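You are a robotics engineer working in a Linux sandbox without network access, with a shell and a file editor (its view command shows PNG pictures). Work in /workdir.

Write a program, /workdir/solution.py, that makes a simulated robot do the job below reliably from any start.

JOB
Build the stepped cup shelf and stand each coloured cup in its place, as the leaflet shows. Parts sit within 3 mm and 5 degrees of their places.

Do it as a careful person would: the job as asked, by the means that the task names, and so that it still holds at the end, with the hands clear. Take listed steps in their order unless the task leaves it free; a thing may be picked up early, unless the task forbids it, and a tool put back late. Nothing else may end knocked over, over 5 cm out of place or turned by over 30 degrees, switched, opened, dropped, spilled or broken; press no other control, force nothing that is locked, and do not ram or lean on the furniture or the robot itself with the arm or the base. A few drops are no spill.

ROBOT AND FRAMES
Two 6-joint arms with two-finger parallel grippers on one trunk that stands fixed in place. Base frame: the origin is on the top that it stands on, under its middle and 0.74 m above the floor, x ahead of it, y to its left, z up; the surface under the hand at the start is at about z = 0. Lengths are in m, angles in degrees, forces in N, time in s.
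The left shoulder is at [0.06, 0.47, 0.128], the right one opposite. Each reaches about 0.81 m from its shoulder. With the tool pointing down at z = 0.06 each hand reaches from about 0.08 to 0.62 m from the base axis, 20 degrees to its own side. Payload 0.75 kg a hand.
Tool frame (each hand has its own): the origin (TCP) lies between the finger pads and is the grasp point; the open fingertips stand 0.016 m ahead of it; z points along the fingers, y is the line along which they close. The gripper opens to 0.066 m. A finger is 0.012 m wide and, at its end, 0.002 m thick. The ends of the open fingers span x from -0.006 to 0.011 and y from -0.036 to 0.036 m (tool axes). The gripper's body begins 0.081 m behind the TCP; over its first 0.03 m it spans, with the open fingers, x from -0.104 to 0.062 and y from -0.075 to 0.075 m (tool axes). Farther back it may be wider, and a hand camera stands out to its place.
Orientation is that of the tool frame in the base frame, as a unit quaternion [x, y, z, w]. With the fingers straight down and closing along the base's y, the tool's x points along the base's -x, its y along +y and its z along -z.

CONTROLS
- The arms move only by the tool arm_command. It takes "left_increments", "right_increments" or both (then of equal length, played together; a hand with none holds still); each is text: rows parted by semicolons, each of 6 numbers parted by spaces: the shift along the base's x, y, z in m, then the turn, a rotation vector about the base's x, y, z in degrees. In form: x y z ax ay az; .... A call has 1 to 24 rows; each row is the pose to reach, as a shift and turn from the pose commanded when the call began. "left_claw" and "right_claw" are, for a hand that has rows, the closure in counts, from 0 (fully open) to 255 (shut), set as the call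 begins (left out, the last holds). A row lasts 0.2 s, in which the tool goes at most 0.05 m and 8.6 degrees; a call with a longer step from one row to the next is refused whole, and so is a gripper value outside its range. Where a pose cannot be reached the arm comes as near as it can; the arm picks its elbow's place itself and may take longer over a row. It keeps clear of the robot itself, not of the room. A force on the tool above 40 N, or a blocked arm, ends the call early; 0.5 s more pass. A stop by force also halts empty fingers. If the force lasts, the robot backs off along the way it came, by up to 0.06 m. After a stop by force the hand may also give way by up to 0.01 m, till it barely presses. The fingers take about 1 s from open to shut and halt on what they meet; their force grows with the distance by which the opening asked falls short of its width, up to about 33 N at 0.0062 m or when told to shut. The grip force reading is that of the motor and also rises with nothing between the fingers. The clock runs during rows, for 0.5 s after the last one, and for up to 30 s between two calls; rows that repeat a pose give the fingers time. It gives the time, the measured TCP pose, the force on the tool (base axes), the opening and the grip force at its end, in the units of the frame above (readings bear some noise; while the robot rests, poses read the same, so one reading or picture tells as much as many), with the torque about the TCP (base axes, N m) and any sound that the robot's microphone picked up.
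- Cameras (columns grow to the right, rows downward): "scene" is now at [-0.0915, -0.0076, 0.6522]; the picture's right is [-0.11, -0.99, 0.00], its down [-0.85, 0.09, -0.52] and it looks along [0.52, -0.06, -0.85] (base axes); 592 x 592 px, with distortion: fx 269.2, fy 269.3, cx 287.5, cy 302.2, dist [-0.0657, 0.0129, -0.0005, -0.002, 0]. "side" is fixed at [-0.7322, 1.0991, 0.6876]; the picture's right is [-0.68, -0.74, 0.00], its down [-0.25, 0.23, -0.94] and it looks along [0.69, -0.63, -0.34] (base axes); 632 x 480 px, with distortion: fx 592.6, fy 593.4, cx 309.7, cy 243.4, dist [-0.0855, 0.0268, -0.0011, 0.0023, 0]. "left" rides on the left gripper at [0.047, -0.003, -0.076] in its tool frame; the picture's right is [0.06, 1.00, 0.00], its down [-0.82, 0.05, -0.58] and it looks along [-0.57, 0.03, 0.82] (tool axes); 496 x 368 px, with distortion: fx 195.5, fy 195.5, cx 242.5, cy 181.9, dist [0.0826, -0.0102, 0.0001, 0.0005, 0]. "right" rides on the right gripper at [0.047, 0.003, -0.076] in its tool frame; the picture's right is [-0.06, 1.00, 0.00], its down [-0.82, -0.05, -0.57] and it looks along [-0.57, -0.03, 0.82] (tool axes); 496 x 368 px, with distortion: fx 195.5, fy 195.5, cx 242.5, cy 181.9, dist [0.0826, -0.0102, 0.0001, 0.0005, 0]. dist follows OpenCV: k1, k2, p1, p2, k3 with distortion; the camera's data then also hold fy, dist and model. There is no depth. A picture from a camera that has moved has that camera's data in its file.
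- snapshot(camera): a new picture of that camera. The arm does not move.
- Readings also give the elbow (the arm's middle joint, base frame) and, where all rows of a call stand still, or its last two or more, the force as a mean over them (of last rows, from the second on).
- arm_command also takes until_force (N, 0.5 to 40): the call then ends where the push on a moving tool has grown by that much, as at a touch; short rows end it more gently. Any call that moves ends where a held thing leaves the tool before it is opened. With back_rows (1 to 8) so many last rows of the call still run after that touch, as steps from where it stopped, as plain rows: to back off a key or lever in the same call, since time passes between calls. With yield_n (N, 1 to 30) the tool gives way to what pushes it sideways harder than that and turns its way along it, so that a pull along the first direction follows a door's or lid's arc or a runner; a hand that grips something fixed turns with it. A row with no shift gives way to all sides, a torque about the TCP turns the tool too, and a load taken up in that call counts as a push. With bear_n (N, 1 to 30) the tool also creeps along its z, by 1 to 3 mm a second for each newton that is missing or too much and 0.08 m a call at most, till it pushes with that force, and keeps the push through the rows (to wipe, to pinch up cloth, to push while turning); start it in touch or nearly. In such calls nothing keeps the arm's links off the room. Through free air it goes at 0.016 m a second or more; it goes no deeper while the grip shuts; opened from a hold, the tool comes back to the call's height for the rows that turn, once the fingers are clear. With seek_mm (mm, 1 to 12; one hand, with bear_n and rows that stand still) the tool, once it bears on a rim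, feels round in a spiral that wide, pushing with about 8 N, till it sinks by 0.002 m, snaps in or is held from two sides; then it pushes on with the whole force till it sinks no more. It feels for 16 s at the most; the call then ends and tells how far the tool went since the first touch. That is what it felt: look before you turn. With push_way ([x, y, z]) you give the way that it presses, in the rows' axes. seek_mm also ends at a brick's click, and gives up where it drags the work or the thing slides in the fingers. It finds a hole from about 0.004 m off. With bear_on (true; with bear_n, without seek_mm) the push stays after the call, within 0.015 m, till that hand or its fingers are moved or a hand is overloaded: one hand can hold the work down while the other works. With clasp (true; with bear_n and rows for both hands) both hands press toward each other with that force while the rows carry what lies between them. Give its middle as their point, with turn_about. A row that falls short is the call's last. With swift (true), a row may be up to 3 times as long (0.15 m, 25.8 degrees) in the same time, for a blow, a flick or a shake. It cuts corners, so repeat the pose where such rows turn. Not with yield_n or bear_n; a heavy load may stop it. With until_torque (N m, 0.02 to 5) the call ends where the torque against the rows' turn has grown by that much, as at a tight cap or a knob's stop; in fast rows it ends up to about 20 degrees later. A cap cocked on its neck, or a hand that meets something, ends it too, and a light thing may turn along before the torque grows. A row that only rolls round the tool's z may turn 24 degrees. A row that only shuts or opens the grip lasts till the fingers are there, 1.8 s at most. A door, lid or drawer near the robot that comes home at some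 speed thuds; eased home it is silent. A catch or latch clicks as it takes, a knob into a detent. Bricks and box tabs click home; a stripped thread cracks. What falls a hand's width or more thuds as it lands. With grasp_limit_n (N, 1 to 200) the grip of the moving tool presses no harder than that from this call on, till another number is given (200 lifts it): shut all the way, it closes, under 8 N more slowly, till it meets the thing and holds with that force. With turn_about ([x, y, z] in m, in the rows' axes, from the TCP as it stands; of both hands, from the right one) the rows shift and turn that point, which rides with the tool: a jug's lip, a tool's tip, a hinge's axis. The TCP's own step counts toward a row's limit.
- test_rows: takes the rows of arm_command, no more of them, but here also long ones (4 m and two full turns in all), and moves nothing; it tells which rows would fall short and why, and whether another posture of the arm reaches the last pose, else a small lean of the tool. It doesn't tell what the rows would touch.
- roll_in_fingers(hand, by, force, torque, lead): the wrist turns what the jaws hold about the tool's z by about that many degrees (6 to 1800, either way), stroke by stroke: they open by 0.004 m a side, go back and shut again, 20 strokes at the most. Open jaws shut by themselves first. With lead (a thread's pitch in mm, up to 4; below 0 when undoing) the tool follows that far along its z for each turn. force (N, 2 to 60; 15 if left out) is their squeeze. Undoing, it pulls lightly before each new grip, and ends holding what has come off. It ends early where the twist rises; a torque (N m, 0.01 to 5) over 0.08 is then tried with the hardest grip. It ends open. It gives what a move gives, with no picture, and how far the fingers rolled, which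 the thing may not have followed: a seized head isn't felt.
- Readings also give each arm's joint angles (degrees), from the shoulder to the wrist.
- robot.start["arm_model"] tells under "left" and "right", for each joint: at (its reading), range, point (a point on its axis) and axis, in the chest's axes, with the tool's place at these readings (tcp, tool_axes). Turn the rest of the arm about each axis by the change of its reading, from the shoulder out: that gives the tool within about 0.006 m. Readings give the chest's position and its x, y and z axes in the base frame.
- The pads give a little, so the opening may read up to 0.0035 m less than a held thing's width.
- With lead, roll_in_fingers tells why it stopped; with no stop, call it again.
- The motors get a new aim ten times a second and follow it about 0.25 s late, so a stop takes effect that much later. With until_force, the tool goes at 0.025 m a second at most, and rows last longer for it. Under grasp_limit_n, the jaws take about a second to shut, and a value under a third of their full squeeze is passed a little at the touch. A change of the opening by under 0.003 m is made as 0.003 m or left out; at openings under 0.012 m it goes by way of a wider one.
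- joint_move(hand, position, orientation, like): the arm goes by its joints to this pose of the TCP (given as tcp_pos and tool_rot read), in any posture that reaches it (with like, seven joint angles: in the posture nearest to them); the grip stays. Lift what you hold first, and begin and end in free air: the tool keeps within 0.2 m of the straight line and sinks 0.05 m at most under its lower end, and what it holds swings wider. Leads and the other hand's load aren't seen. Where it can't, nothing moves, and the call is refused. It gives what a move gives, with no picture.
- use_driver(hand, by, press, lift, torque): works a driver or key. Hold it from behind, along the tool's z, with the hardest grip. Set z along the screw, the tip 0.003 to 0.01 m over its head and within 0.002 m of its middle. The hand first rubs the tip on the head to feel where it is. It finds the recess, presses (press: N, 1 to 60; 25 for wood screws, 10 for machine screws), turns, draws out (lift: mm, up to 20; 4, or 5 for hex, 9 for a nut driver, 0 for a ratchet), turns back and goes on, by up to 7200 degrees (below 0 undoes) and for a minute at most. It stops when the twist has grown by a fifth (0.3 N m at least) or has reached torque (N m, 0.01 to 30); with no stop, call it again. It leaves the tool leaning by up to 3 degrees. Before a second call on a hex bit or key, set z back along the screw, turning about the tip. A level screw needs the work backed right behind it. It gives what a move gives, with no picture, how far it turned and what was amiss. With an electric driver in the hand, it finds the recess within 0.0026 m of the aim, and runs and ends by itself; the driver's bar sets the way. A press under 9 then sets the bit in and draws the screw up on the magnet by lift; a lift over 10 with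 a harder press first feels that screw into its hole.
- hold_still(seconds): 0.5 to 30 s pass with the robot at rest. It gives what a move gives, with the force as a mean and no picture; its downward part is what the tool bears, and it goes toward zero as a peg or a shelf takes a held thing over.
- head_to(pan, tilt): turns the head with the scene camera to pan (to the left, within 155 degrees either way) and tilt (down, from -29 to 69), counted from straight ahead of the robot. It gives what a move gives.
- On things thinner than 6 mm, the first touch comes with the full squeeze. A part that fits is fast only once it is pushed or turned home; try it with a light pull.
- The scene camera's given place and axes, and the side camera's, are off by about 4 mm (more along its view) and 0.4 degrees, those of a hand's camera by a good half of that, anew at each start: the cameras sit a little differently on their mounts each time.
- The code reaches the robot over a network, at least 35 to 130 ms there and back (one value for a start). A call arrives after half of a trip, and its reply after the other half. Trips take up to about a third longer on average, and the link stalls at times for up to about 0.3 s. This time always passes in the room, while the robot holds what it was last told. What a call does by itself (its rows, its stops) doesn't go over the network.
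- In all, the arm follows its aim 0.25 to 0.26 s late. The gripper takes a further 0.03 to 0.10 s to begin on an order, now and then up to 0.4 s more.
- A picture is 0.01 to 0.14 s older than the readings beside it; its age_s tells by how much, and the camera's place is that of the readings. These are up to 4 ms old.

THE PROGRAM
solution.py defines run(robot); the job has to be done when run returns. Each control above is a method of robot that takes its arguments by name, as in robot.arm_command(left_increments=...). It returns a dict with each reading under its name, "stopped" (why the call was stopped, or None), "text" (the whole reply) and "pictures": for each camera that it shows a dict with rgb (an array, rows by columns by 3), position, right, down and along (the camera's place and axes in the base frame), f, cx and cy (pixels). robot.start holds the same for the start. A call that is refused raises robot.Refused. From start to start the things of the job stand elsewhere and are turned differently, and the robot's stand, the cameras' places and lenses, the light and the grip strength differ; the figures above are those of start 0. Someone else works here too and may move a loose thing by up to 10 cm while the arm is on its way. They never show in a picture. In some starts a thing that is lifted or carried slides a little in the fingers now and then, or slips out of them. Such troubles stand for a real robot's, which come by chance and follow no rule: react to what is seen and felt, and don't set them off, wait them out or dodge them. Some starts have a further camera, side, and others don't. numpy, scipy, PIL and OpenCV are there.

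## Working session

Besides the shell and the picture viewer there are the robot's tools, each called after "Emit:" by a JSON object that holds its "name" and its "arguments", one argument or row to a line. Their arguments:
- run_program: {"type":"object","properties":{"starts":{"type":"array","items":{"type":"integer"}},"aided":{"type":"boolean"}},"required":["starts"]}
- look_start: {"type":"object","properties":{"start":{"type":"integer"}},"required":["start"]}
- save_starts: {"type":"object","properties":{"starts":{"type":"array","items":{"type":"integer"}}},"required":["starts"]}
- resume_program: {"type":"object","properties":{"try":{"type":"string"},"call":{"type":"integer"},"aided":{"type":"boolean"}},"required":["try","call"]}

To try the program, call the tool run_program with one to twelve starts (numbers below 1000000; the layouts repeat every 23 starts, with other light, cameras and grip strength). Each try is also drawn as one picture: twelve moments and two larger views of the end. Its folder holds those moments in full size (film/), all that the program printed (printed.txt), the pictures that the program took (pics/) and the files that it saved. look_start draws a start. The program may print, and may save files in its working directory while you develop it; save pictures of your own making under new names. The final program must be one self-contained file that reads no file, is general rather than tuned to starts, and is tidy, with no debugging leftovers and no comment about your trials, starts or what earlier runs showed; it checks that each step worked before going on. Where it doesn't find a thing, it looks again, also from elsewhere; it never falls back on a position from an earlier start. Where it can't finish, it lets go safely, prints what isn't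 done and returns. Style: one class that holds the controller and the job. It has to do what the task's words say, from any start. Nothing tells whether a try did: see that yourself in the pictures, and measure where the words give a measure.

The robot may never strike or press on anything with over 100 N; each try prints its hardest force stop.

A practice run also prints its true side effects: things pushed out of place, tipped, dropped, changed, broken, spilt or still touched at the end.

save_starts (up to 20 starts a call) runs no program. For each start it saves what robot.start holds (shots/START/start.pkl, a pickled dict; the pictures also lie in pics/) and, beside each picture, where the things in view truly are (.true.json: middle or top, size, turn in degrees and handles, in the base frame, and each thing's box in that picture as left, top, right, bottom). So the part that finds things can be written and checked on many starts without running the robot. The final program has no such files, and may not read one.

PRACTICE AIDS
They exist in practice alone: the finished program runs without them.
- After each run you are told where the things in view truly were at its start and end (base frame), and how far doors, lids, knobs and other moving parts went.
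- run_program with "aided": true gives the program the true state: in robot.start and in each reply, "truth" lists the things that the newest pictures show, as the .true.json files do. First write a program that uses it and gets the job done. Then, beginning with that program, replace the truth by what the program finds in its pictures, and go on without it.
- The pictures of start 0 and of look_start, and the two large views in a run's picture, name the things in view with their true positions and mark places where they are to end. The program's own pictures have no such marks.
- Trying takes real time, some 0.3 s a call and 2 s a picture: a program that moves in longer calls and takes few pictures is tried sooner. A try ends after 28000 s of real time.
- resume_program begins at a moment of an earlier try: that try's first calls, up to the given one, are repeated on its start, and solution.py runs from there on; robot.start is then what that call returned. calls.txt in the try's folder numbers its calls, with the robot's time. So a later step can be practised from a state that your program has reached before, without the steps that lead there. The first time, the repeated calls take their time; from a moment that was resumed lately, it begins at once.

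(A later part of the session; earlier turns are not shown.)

Emit:
{"name": "run_program", "arguments": {
  "starts": [0,1,2,3,4,5,6,7,8,9,10,11],
  "aided": true
}}

```text
start 0: the program ran to its end; ended at 15 s after 12 calls; force stops 0; side effects: none; picture: runs/011_start0/film.png
truly, at the start (base frame, m): shelf plinth middle [0.257, -0.046, 0.012], turned 2.0 degrees; shelf upright middle [0.423, 0.333, 0.044], turned -93.0 degrees; shelf upright middle [0.42, 0.284, 0.044], turned -93.0 degrees; shelf upright middle [0.417, 0.234, 0.044], turned -93.0 degrees; glazed cup middle [0.085, 0.06, 0.015], turned -143.0 degrees; glazed cup middle [0.319, 0.19, 0.015], turned -2.0 degrees; long shelf board middle [0.399, -0.362, 0.018], turned -4.0 degrees; shelf upright middle [0.414, 0.184, 0.044], turned -93.0 degrees; shelf upright middle [0.511, 0.328, 0.044], turned -93.0 degrees; shelf upright middle [0.508, 0.278, 0.044], turned -93.0 degrees; glazed cup middle [0.333, 0.375, 0.015], turned -89.0 degrees; glazed cup middle [0.291, 0.102, 0.015], turned -134.0 degrees; medium shelf board middle [0.409, -0.549, 0.013], turned 109.0 degrees; shelf upright middle [0.505, 0.229, 0.044], turned -93.0 degrees; shelf upright middle [0.502, 0.179, 0.044], turned -93.0 degrees; glazed cup middle [0.13, 0.292, 0.015], turned -81.0 degrees
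truly, at the end (base frame, m): shelf plinth middle [0.257, -0.046, 0.012], turned 2.0 degrees; shelf upright middle [0.423, 0.333, 0.044], turned -93.0 degrees; shelf upright middle [0.42, 0.284, 0.044], turned -93.0 degrees; shelf upright middle [0.417, 0.234, 0.044], turned -93.0 degrees; glazed cup middle [0.085, 0.06, 0.015], turned -143.0 degrees; glazed cup middle [0.319, 0.19, 0.015], turned -2.0 degrees; long shelf board middle [0.399, -0.362, 0.018], turned -4.0 degrees; shelf upright middle [0.414, 0.184, 0.044], turned -93.0 degrees; shelf upright middle [0.511, 0.328, 0.044], turned -93.0 degrees; shelf upright middle [0.508, 0.278, 0.044], turned -93.0 degrees; glazed cup middle [0.333, 0.375, 0.015], turned -89.0 degrees; glazed cup middle [0.291, 0.102, 0.015], turned -134.0 degrees; medium shelf board middle [0.409, -0.549, 0.013], turned 109.0 degrees; shelf upright middle [0.505, 0.229, 0.044], turned -93.0 degrees; shelf upright middle [0.502, 0.179, 0.044], turned -93.0 degrees; glazed cup middle [0.13, 0.292, 0.015], turned -81.0 degrees

start 1: the program ran to its end; ended at 18 s after 12 calls; force stops 0; side effects: none; picture: runs/011_start1/film.png
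truly, at the start (base frame, m): shelf plinth middle [0.32, -0.027, 0.012], turned -92.0 degrees; shelf upright middle [0.395, 0.34, 0.044], turned -87.0 degrees; shelf upright middle [0.397, 0.29, 0.044], turned -87.0 degrees; shelf upright middle [0.4, 0.24, 0.044], turned -87.0 degrees; glazed cup middle [0.604, 0.291, 0.015], turned 127.0 degrees; glazed cup middle [0.171, 0.091, 0.015], turned -159.0 degrees; long shelf board middle [0.158, -0.131, 0.006], turned -95.0 degrees; shelf upright middle [0.403, 0.19, 0.044], turned -87.0 degrees; shelf upright middle [0.482, 0.345, 0.044], turned -87.0 degrees; shelf upright middle [0.485, 0.295, 0.044], turned -87.0 degrees; glazed cup middle [0.268, 0.414, 0.015], turned 25.0 degrees; glazed cup middle [0.451, 0.027, 0.015], turned 59.0 degrees; medium shelf board middle [0.219, -0.43, 0.006], turned -93.0 degrees; shelf upright middle [0.488, 0.245, 0.044], turned -87.0 degrees; shelf upright middle [0.491, 0.195, 0.044], turned -87.0 degrees; glazed cup middle [0.22, 0.233, 0.015], turned 131.0 degrees
truly, at the end (base frame, m): shelf plinth middle [0.32, -0.027, 0.012], turned -92.0 degrees; shelf upright middle [0.395, 0.34, 0.044], turned -87.0 degrees; shelf upright middle [0.397, 0.29, 0.044], turned -87.0 degrees; shelf upright middle [0.4, 0.24, 0.044], turned -87.0 degrees; glazed cup middle [0.604, 0.291, 0.015], turned 127.0 degrees; glazed cup middle [0.171, 0.091, 0.015], turned -159.0 degrees; long shelf board middle [0.158, -0.131, 0.006], turned -95.0 degrees; shelf upright middle [0.403, 0.19, 0.044], turned -87.0 degrees; shelf upright middle [0.482, 0.345, 0.044], turned -87.0 degrees; shelf upright middle [0.485, 0.295, 0.044], turned -87.0 degrees; glazed cup middle [0.268, 0.414, 0.015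], turned 25.0 degrees; glazed cup middle [0.451, 0.027, 0.015], turned 59.0 degrees; medium shelf board middle [0.219, -0.43, 0.006], turned -93.0 degrees; shelf upright middle [0.488, 0.245, 0.044], turned -87.0 degrees; shelf upright middle [0.491, 0.195, 0.044], turned -87.0 degrees; glazed cup middle [0.22, 0.233, 0.015], turned 131.0 degrees

start 2: the program ran to its end; ended at 17 s after 12 calls; force stops 0; side effects: none; picture: runs/011_start2/film.png
truly, at the start (base frame, m): shelf plinth middle [0.34, -0.05, 0.012], turned -90.0 degrees; shelf upright middle [0.419, 0.323, 0.044], turned -90.0 degrees; shelf upright middle [0.419, 0.273, 0.044], turned -90.0 degrees; shelf upright middle [0.42, 0.223, 0.044], turned -90.0 degrees; glazed cup middle [0.214, 0.182, 0.015], turned 175.0 degrees; glazed cup middle [-0.006, 0.097, 0.015], turned -128.0 degrees; long shelf board middle [0.381, -0.35, 0.018], turned -5.0 degrees; shelf upright middle [0.42, 0.173, 0.044], turned -90.0 degrees; shelf upright middle [0.507, 0.323, 0.044], turned -90.0 degrees; shelf upright middle [0.507, 0.273, 0.044], turned -90.0 degrees; glazed cup middle [0.162, 0.079, 0.015], turned 103.0 degrees; glazed cup middle [0.288, 0.193, 0.015], turned -131.0 degrees; medium shelf board middle [0.283, -0.567, 0.006], turned 19.0 degrees; shelf upright middle [0.508, 0.223, 0.044], turned -90.0 degrees; shelf upright middle [0.508, 0.173, 0.044], turned -90.0 degrees; glazed cup middle [0.45, 0.032, 0.015], turned 71.0 degrees
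truly, at the end (base frame, m): shelf plinth middle [0.34, -0.05, 0.012], turned -90.0 degrees; shelf upright middle [0.419, 0.323, 0.044], turned -90.0 degrees; shelf upright middle [0.419, 0.273, 0.044], turned -90.0 degrees; shelf upright middle [0.42, 0.223, 0.044], turned -90.0 degrees; glazed cup middle [0.214, 0.182, 0.015], turned 175.0 degrees; glazed cup middle [-0.006, 0.097, 0.015], turned -128.0 degrees; long shelf board middle [0.381, -0.35, 0.018], turned -5.0 degrees; shelf upright middle [0.42, 0.173, 0.044], turned -90.0 degrees; shelf upright middle [0.507, 0.323, 0.044], turned -90.0 degrees; shelf upright middle [0.507, 0.273, 0.044], turned -90.0 degrees; glazed cup middle [0.162, 0.079, 0.015], turned 103.0 degrees; glazed cup middle [0.288, 0.193, 0.015], turned -131.0 degrees; medium shelf board middle [0.283, -0.567, 0.006], turned 19.0 degrees; shelf upright middle [0.508, 0.223, 0.044], turned -90.0 degrees; shelf upright middle [0.508, 0.173, 0.044], turned -90.0 degrees; glazed cup middle [0.45, 0.032, 0.015], turned 71.0 degrees

start 3: the program ran to its end; ended at 18 s after 12 calls; force stops 0; side effects: none; picture: runs/011_start3/film.png
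truly, at the start (base frame, m): shelf plinth middle [0.312, 0.018, 0.012], turned -95.0 degrees; shelf upright middle [0.368, 0.395, 0.044], turned -103.0 degrees; shelf upright middle [0.357, 0.346, 0.044], turned -103.0 degrees; shelf upright middle [0.346, 0.297, 0.044], turned -103.0 degrees; glazed cup middle [0.15, -0.037, 0.015], turned 123.0 degrees; glazed cup middle [0.338, 0.5, 0.015], turned 109.0 degrees; long shelf board middle [0.348, -0.312, 0.018], turned 4.0 degrees; shelf upright middle [0.335, 0.249, 0.044], turned -103.0 degrees; shelf upright middle [0.454, 0.375, 0.044], turned -103.0 degrees; shelf upright middle [0.443, 0.327, 0.044], turned -103.0 degrees; glazed cup middle [0.099, 0.15, 0.015], turned 105.0 degrees; glazed cup middle [0.208, 0.415, 0.015], turned -17.0 degrees; medium shelf board middle [0.317, -0.487, 0.014], turned -127.0 degrees; shelf upright middle [0.432, 0.278, 0.044], turned -103.0 degrees; shelf upright middle [0.421, 0.229, 0.044], turned -103.0 degrees; glazed cup middle [0.06, 0.222, 0.015], turned -154.0 degrees
truly, at the end (base frame, m): shelf plinth middle [0.312, 0.018, 0.012], turned -95.0 degrees; shelf upright middle [0.368, 0.395, 0.044], turned -103.0 degrees; shelf upright middle [0.357, 0.346, 0.044], turned -103.0 degrees; shelf upright middle [0.346, 0.297, 0.044], turned -103.0 degrees; glazed cup middle [0.15, -0.037, 0.015], turned 123.0 degrees; glazed cup middle [0.338, 0.5, 0.015], turned 109.0 degrees; long shelf board middle [0.348, -0.312, 0.018], turned 4.0 degrees; shelf upright middle [0.335, 0.249, 0.044], turned -103.0 degrees; shelf upright middle [0.454, 0.375, 0.044], turned -103.0 degrees; shelf upright middle [0.443, 0.327, 0.044], turned -103.0 degrees; glazed cup middle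 [0.099, 0.15, 0.015], turned 105.0 degrees; glazed cup middle [0.208, 0.415, 0.015], turned -17.0 degrees; medium shelf board middle [0.317, -0.487, 0.014], turned -127.0 degrees; shelf upright middle [0.432, 0.278, 0.044], turned -103.0 degrees; shelf upright middle [0.421, 0.229, 0.044], turned -103.0 degrees; glazed cup middle [0.06, 0.222, 0.015], turned -154.0 degrees

start 4: the program ran to its end; ended at 17 s after 12 calls; force stops 0; side effects: none; picture: runs/011_start4/film.png
truly, at the start (base frame, m): shelf plinth middle [0.339, -0.028, 0.012], turned -91.0 degrees; shelf upright middle [0.43, 0.325, 0.044], turned -89.0 degrees; shelf upright middle [0.431, 0.275, 0.044], turned -89.0 degrees; shelf upright middle [0.432, 0.225, 0.044], turned -89.0 degrees; glazed cup middle [0.249, 0.184, 0.015], turned 13.0 degrees; glazed cup middle [0.203, 0.101, 0.015], turned 103.0 degrees; long shelf board middle [0.435, -0.564, 0.006], turned 9.0 degrees; shelf upright middle [0.433, 0.175, 0.044], turned -89.0 degrees; shelf upright middle [0.518, 0.326, 0.044], turned -89.0 degrees; shelf upright middle [0.519, 0.276, 0.044], turned -89.0 degrees; glazed cup middle [0.456, -0.104, 0.015], turned -142.0 degrees; glazed cup middle [0.457, 0.054, 0.015], turned 32.0 degrees; medium shelf board middle [0.331, -0.247, 0.018], turned -6.0 degrees; shelf upright middle [0.52, 0.227, 0.044], turned -89.0 degrees; shelf upright middle [0.521, 0.177, 0.044], turned -89.0 degrees; glazed cup middle [0.231, 0.02, 0.015], turned 71.0 degrees
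truly, at the end (base frame, m): shelf plinth middle [0.339, -0.028, 0.012], turned -91.0 degrees; shelf upright middle [0.43, 0.325, 0.044], turned -89.0 degrees; shelf upright middle [0.431, 0.275, 0.044], turned -89.0 degrees; shelf upright middle [0.432, 0.225, 0.044], turned -89.0 degrees; glazed cup middle [0.249, 0.184, 0.015], turned 13.0 degrees; glazed cup middle [0.203, 0.101, 0.015], turned 103.0 degrees; long shelf board middle [0.435, -0.564, 0.006], turned 9.0 degrees; shelf upright middle [0.433, 0.175, 0.044], turned -89.0 degrees; shelf upright middle [0.518, 0.326, 0.044], turned -89.0 degrees; shelf upright middle [0.519, 0.276, 0.044], turned -89.0 degrees; glazed cup middle [0.456, -0.104, 0.015], turned -142.0 degrees; glazed cup middle [0.457, 0.054, 0.015], turned 32.0 degrees; medium shelf board middle [0.331, -0.247, 0.018], turned -6.0 degrees; shelf upright middle [0.52, 0.227, 0.044], turned -89.0 degrees; shelf upright middle [0.521, 0.177, 0.044], turned -89.0 degrees; glazed cup middle [0.231, 0.02, 0.015], turned 71.0 degrees

start 5: the program ran to its end; ended at 17 s after 12 calls; force stops 0; side effects: none; picture: runs/011_start5/film.png
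truly, at the start (base frame, m): shelf plinth middle [0.244, -0.084, 0.012], turned 39.0 degrees; shelf upright middle [0.405, 0.324, 0.044], turned -83.0 degrees; shelf upright middle [0.411, 0.274, 0.044], turned -83.0 degrees; shelf upright middle [0.417, 0.224, 0.044], turned -83.0 degrees; glazed cup middle [0.212, 0.106, 0.015], turned -17.0 degrees; glazed cup middle [0.066, 0.316, 0.015], turned 154.0 degrees; long shelf board middle [0.32, -0.375, 0.018], turned -3.0 degrees; shelf upright middle [0.422, 0.175, 0.044], turned -83.0 degrees; shelf upright middle [0.493, 0.334, 0.044], turned -83.0 degrees; shelf upright middle [0.498, 0.284, 0.044], turned -83.0 degrees; glazed cup middle [0.305, 0.125, 0.015], turned -36.0 degrees; glazed cup middle [0.183, 0.38, 0.015], turned 29.0 degrees; medium shelf board middle [0.456, -0.475, 0.013], turned 5.0 degrees; shelf upright middle [0.504, 0.234, 0.044], turned -83.0 degrees; shelf upright middle [0.51, 0.185, 0.044], turned -83.0 degrees; glazed cup middle [0.34, 0.46, 0.015], turned 56.0 degrees
truly, at the end (base frame, m): shelf plinth middle [0.244, -0.084, 0.012], turned 39.0 degrees; shelf upright middle [0.405, 0.324, 0.044], turned -83.0 degrees; shelf upright middle [0.411, 0.274, 0.044], turned -83.0 degrees; shelf upright middle [0.417, 0.224, 0.044], turned -83.0 degrees; glazed cup middle [0.212, 0.106, 0.015], turned -17.0 degrees; glazed cup middle [0.066, 0.316, 0.015], turned 154.0 degrees; long shelf board middle [0.32, -0.375, 0.018], turned -3.0 degrees; shelf upright middle [0.422, 0.175, 0.044], turned -83.0 degrees; shelf upright middle [0.493, 0.334, 0.044], turned -83.0 degrees; shelf upright middle [0.498, 0.284, 0.044], turned -83.0 degrees; glazed cup middle [0.305, 0.125, 0.015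], turned -36.0 degrees; glazed cup middle [0.183, 0.38, 0.015], turned 29.0 degrees; medium shelf board middle [0.456, -0.475, 0.013], turned 5.0 degrees; shelf upright middle [0.504, 0.234, 0.044], turned -83.0 degrees; shelf upright middle [0.51, 0.185, 0.044], turned -83.0 degrees; glazed cup middle [0.34, 0.46, 0.015], turned 56.0 degrees

start 6: the program ran to its end; ended at 18 s after 12 calls; force stops 0; side effects: none; picture: runs/011_start6/film.png
truly, at the start (base frame, m): shelf plinth middle [0.226, -0.008, 0.012], turned -13.0 degrees; shelf upright middle [0.346, 0.275, 0.044], turned -88.0 degrees; shelf upright middle [0.349, 0.225, 0.044], turned -88.0 degrees; shelf upright middle [0.351, 0.175, 0.044], turned -88.0 degrees; glazed cup middle [0.361, 0.367, 0.015], turned 111.0 degrees; glazed cup middle [0.145, 0.303, 0.015], turned 177.0 degrees; long shelf board middle [0.287, -0.308, 0.018], turned 1.0 degrees; shelf upright middle [0.353, 0.125, 0.044], turned -88.0 degrees; shelf upright middle [0.434, 0.279, 0.044], turned -88.0 degrees; shelf upright middle [0.436, 0.229, 0.044], turned -88.0 degrees; glazed cup middle [0.238, 0.199, 0.015], turned -158.0 degrees; glazed cup middle [0.651, 0.192, 0.015], turned -166.0 degrees; medium shelf board middle [0.309, -0.475, 0.018], turned 15.0 degrees; shelf upright middle [0.439, 0.179, 0.044], turned -88.0 degrees; shelf upright middle [0.441, 0.129, 0.044], turned -88.0 degrees; glazed cup middle [0.448, 0.367, 0.015], turned 11.0 degrees
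truly, at the end (base frame, m): shelf plinth middle [0.226, -0.008, 0.012], turned -13.0 degrees; shelf upright middle [0.346, 0.275, 0.044], turned -88.0 degrees; shelf upright middle [0.349, 0.225, 0.044], turned -88.0 degrees; shelf upright middle [0.351, 0.175, 0.044], turned -88.0 degrees; glazed cup middle [0.361, 0.367, 0.015], turned 111.0 degrees; glazed cup middle [0.145, 0.303, 0.015], turned 177.0 degrees; long shelf board middle [0.287, -0.308, 0.018], turned 1.0 degrees; shelf upright middle [0.353, 0.125, 0.044], turned -88.0 degrees; shelf upright middle [0.434, 0.279, 0.044], turned -88.0 degrees; shelf upright middle [0.436, 0.229, 0.044], turned -88.0 degrees; glazed cup middle [0.238, 0.199, 0.015], turned -158.0 degrees; glazed cup middle [0.651, 0.192, 0.015], turned -166.0 degrees; medium shelf board middle [0.309, -0.475, 0.018], turned 15.0 degrees; shelf upright middle [0.439, 0.179, 0.044], turned -88.0 degrees; shelf upright middle [0.441, 0.129, 0.044], turned -88.0 degrees; glazed cup middle [0.448, 0.367, 0.015], turned 11.0 degrees

start 7: the program ran to its end; ended at 18 s after 12 calls; force stops 0; side effects: none; picture: runs/011_start7/film.png
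truly, at the start (base frame, m): shelf plinth middle [0.34, -0.05, 0.012], turned -90.0 degrees; shelf upright middle [0.362, 0.306, 0.044], turned -87.0 degrees; shelf upright middle [0.364, 0.256, 0.044], turned -87.0 degrees; shelf upright middle [0.367, 0.206, 0.044], turned -87.0 degrees; glazed cup middle [0.228, 0.339, 0.015], turned 56.0 degrees; glazed cup middle [0.148, 0.092, 0.015], turned -83.0 degrees; long shelf board middle [0.235, -0.258, 0.006], turned -88.0 degrees; shelf upright middle [0.369, 0.156, 0.044], turned -87.0 degrees; shelf upright middle [0.449, 0.311, 0.044], turned -87.0 degrees; shelf upright middle [0.452, 0.261, 0.044], turned -87.0 degrees; glazed cup middle [0.359, 0.411, 0.015], turned -155.0 degrees; glazed cup middle [0.125, 0.301, 0.015], turned -96.0 degrees; medium shelf board middle [0.438, -0.502, 0.013], turned -170.0 degrees; shelf upright middle [0.454, 0.211, 0.044], turned -87.0 degrees; shelf upright middle [0.457, 0.161, 0.044], turned -87.0 degrees; glazed cup middle [0.225, -0.052, 0.015], turned -17.0 degrees
truly, at the end (base frame, m): shelf plinth middle [0.34, -0.05, 0.012], turned -90.0 degrees; shelf upright middle [0.362, 0.306, 0.044], turned -87.0 degrees; shelf upright middle [0.364, 0.256, 0.044], turned -87.0 degrees; shelf upright middle [0.367, 0.206, 0.044], turned -87.0 degrees; glazed cup middle [0.228, 0.339, 0.015], turned 56.0 degrees; glazed cup middle [0.148, 0.092, 0.015], turned -83.0 degrees; long shelf board middle [0.235, -0.258, 0.006], turned -88.0 degrees; shelf upright middle [0.369, 0.156, 0.044], turned -87.0 degrees; shelf upright middle [0.449, 0.311, 0.044], turned -87.0 degrees; shelf upright middle [0.452, 0.261, 0.044], turned -87.0 degrees; glazed cup middle [0.359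, 0.411, 0.015], turned -155.0 degrees; glazed cup middle [0.125, 0.301, 0.015], turned -96.0 degrees; medium shelf board middle [0.438, -0.502, 0.013], turned -170.0 degrees; shelf upright middle [0.454, 0.211, 0.044], turned -87.0 degrees; shelf upright middle [0.457, 0.161, 0.044], turned -87.0 degrees; glazed cup middle [0.225, -0.052, 0.015], turned -17.0 degrees

start 8: the program ran to its end; ended at 17 s after 12 calls; force stops 0; side effects: none; picture: runs/011_start8/film.png
truly, at the start (base frame, m): shelf plinth middle [0.278, -0.006, 0.012], turned -178.0 degrees; shelf upright middle [0.37, 0.345, 0.044], turned -106.0 degrees; shelf upright middle [0.356, 0.296, 0.044], turned -106.0 degrees; shelf upright middle [0.343, 0.248, 0.044], turned -106.0 degrees; glazed cup middle [0.624, 0.261, 0.015], turned -62.0 degrees; glazed cup middle [0.047, 0.313, 0.015], turned -27.0 degrees; long shelf board middle [0.297, -0.13, 0.006], turned 0.0 degrees; shelf upright middle [0.329, 0.2, 0.044], turned -106.0 degrees; shelf upright middle [0.455, 0.32, 0.044], turned -106.0 degrees; shelf upright middle [0.441, 0.272, 0.044], turned -106.0 degrees; glazed cup middle [0.179, 0.109, 0.015], turned 3.0 degrees; glazed cup middle [0.374, 0.421, 0.015], turned -14.0 degrees; medium shelf board middle [0.325, -0.52, 0.013], turned -50.0 degrees; shelf upright middle [0.427, 0.224, 0.044], turned -106.0 degrees; shelf upright middle [0.413, 0.176, 0.044], turned -106.0 degrees; glazed cup middle [0.29, 0.1, 0.015], turned 85.0 degrees
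truly, at the end (base frame, m): shelf plinth middle [0.278, -0.006, 0.012], turned -178.0 degrees; shelf upright middle [0.37, 0.345, 0.044], turned -106.0 degrees; shelf upright middle [0.356, 0.296, 0.044], turned -106.0 degrees; shelf upright middle [0.343, 0.248, 0.044], turned -106.0 degrees; glazed cup middle [0.624, 0.261, 0.015], turned -62.0 degrees; glazed cup middle [0.047, 0.313, 0.015], turned -27.0 degrees; long shelf board middle [0.297, -0.13, 0.006], turned 0.0 degrees; shelf upright middle [0.329, 0.2, 0.044], turned -106.0 degrees; shelf upright middle [0.455, 0.32, 0.044], turned -106.0 degrees; shelf upright middle [0.441, 0.272, 0.044], turned -106.0 degrees; glazed cup middle [0.179, 0.109, 0.015], turned 3.0 degrees; glazed cup middle [0.374, 0.421, 0.015], turned -14.0 degrees; medium shelf board middle [0.325, -0.52, 0.013], turned -50.0 degrees; shelf upright middle [0.427, 0.224, 0.044], turned -106.0 degrees; shelf upright middle [0.413, 0.176, 0.044], turned -106.0 degrees; glazed cup middle [0.29, 0.1, 0.015], turned 85.0 degrees

start 9: the program ran to its end; ended at 17 s after 12 calls; force stops 0; side effects: none; picture: runs/011_start9/film.png
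truly, at the start (base frame, m): shelf plinth middle [0.297, -0.039, 0.012], turned -107.0 degrees; shelf upright middle [0.347, 0.315, 0.044], turned -90.0 degrees; shelf upright middle [0.347, 0.265, 0.044], turned -90.0 degrees; shelf upright middle [0.346, 0.215, 0.044], turned -90.0 degrees; glazed cup middle [0.569, 0.311, 0.015], turned -163.0 degrees; glazed cup middle [0.442, 0.085, 0.015], turned -147.0 degrees; long shelf board middle [0.364, -0.39, 0.018], turned -1.0 degrees; shelf upright middle [0.346, 0.165, 0.044], turned -90.0 degrees; shelf upright middle [0.435, 0.314, 0.044], turned -90.0 degrees; shelf upright middle [0.435, 0.264, 0.044], turned -90.0 degrees; glazed cup middle [0.06, 0.274, 0.015], turned 152.0 degrees; glazed cup middle [0.177, 0.29, 0.015], turned 64.0 degrees; medium shelf board middle [0.42, -0.533, 0.016], turned -29.0 degrees; shelf upright middle [0.434, 0.214, 0.044], turned -90.0 degrees; shelf upright middle [0.434, 0.164, 0.044], turned -90.0 degrees; glazed cup middle [0.252, 0.232, 0.015], turned -172.0 degrees
truly, at the end (base frame, m): shelf plinth middle [0.297, -0.039, 0.012], turned -107.0 degrees; shelf upright middle [0.347, 0.315, 0.044], turned -90.0 degrees; shelf upright middle [0.347, 0.265, 0.044], turned -90.0 degrees; shelf upright middle [0.346, 0.215, 0.044], turned -90.0 degrees; glazed cup middle [0.569, 0.311, 0.015], turned -163.0 degrees; glazed cup middle [0.442, 0.085, 0.015], turned -147.0 degrees; long shelf board middle [0.364, -0.39, 0.018], turned -1.0 degrees; shelf upright middle [0.346, 0.165, 0.044], turned -90.0 degrees; shelf upright middle [0.435, 0.314, 0.044], turned -90.0 degrees; shelf upright middle [0.435, 0.264, 0.044], turned -90.0 degrees; glazed cup middle [0.06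, 0.274, 0.015], turned 152.0 degrees; glazed cup middle [0.177, 0.29, 0.015], turned 64.0 degrees; medium shelf board middle [0.42, -0.533, 0.016], turned -29.0 degrees; shelf upright middle [0.434, 0.214, 0.044], turned -90.0 degrees; shelf upright middle [0.434, 0.164, 0.044], turned -90.0 degrees; glazed cup middle [0.252, 0.232, 0.015], turned -172.0 degrees

start 10: the program ran to its end; ended at 15 s after 12 calls; force stops 0; side effects: none; picture: runs/011_start10/film.png
truly, at the start (base frame, m): shelf plinth middle [0.348, -0.148, 0.012], turned -88.0 degrees; shelf upright middle [0.337, 0.287, 0.044], turned -91.0 degrees; shelf upright middle [0.337, 0.237, 0.044], turned -91.0 degrees; shelf upright middle [0.336, 0.187, 0.044], turned -91.0 degrees; glazed cup middle [0.579, 0.298, 0.015], turned -179.0 degrees; glazed cup middle [0.189, 0.089, 0.015], turned 101.0 degrees; long shelf board middle [0.355, -0.475, 0.018], turned 0.0 degrees; shelf upright middle [0.336, 0.137, 0.044], turned -91.0 degrees; shelf upright middle [0.425, 0.286, 0.044], turned -91.0 degrees; shelf upright middle [0.425, 0.236, 0.044], turned -91.0 degrees; glazed cup middle [0.145, -0.157, 0.015], turned -55.0 degrees; glazed cup middle [0.23, -0.134, 0.015], turned -120.0 degrees; medium shelf board middle [0.262, -0.65, 0.006], turned 125.0 degrees; shelf upright middle [0.424, 0.186, 0.044], turned -91.0 degrees; shelf upright middle [0.424, 0.136, 0.044], turned -91.0 degrees; glazed cup middle [0.461, -0.072, 0.015], turned 23.0 degrees
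truly, at the end (base frame, m): shelf plinth middle [0.348, -0.148, 0.012], turned -88.0 degrees; shelf upright middle [0.337, 0.287, 0.044], turned -91.0 degrees; shelf upright middle [0.337, 0.237, 0.044], turned -91.0 degrees; shelf upright middle [0.336, 0.187, 0.044], turned -91.0 degrees; glazed cup middle [0.579, 0.298, 0.015], turned -179.0 degrees; glazed cup middle [0.189, 0.089, 0.015], turned 101.0 degrees; long shelf board middle [0.355, -0.475, 0.018], turned 0.0 degrees; shelf upright middle [0.336, 0.137, 0.044], turned -91.0 degrees; shelf upright middle [0.425, 0.286, 0.044], turned -91.0 degrees; shelf upright middle [0.425, 0.236, 0.044], turned -91.0 degrees; glazed cup middle [0.145, -0.157, 0.015], turned -55.0 degrees; glazed cup middle [0.23, -0.134, 0.015], turned -120.0 degrees; medium shelf board middle [0.262, -0.65, 0.006], turned 125.0 degrees; shelf upright middle [0.424, 0.186, 0.044], turned -91.0 degrees; shelf upright middle [0.424, 0.136, 0.044], turned -91.0 degrees; glazed cup middle [0.461, -0.072, 0.015], turned 23.0 degrees

start 11: the program ran to its end; ended at 17 s after 12 calls; force stops 0; side effects: none; picture: runs/011_start11/film.png
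truly, at the start (base frame, m): shelf plinth middle [0.169, -0.058, 0.012], turned 92.0 degrees; shelf upright middle [0.326, 0.28, 0.044], turned -94.0 degrees; shelf upright middle [0.323, 0.231, 0.044], turned -94.0 degrees; shelf upright middle [0.319, 0.181, 0.044], turned -94.0 degrees; glazed cup middle [0.39, 0.452, 0.015], turned -125.0 degrees; glazed cup middle [0.036, 0.087, 0.015], turned 152.0 degrees; long shelf board middle [0.378, -0.38, 0.018], turned 4.0 degrees; shelf upright middle [0.315, 0.131, 0.044], turned -94.0 degrees; shelf upright middle [0.414, 0.274, 0.044], turned -94.0 degrees; shelf upright middle [0.41, 0.224, 0.044], turned -94.0 degrees; glazed cup middle [0.194, 0.232, 0.015], turned 79.0 degrees; glazed cup middle [0.226, 0.151, 0.015], turned -93.0 degrees; medium shelf board middle [0.414, -0.197, 0.014], turned 77.0 degrees; shelf upright middle [0.407, 0.174, 0.044], turned -94.0 degrees; shelf upright middle [0.403, 0.124, 0.044], turned -94.0 degrees; glazed cup middle [0.292, 0.387, 0.015], turned 174.0 degrees
truly, at the end (base frame, m): shelf plinth middle [0.169, -0.058, 0.012], turned 92.0 degrees; shelf upright middle [0.326, 0.28, 0.044], turned -94.0 degrees; shelf upright middle [0.323, 0.231, 0.044], turned -94.0 degrees; shelf upright middle [0.319, 0.181, 0.044], turned -94.0 degrees; glazed cup middle [0.39, 0.452, 0.015], turned -125.0 degrees; glazed cup middle [0.036, 0.087, 0.015], turned 152.0 degrees; long shelf board middle [0.378, -0.38, 0.018], turned 4.0 degrees; shelf upright middle [0.315, 0.131, 0.044], turned -94.0 degrees; shelf upright middle [0.414, 0.274, 0.044], turned -94.0 degrees; shelf upright middle [0.41, 0.224, 0.044], turned -94.0 degrees; glazed cup middle [0.194, 0.232, 0.015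], turned 79.0 degrees; glazed cup middle [0.226, 0.151, 0.015], turned -93.0 degrees; medium shelf board middle [0.414, -0.197, 0.014], turned 77.0 degrees; shelf upright middle [0.407, 0.174, 0.044], turned -94.0 degrees; shelf upright middle [0.403, 0.124, 0.044], turned -94.0 degrees; glazed cup middle [0.292, 0.387, 0.015], turned 174.0 degrees
```

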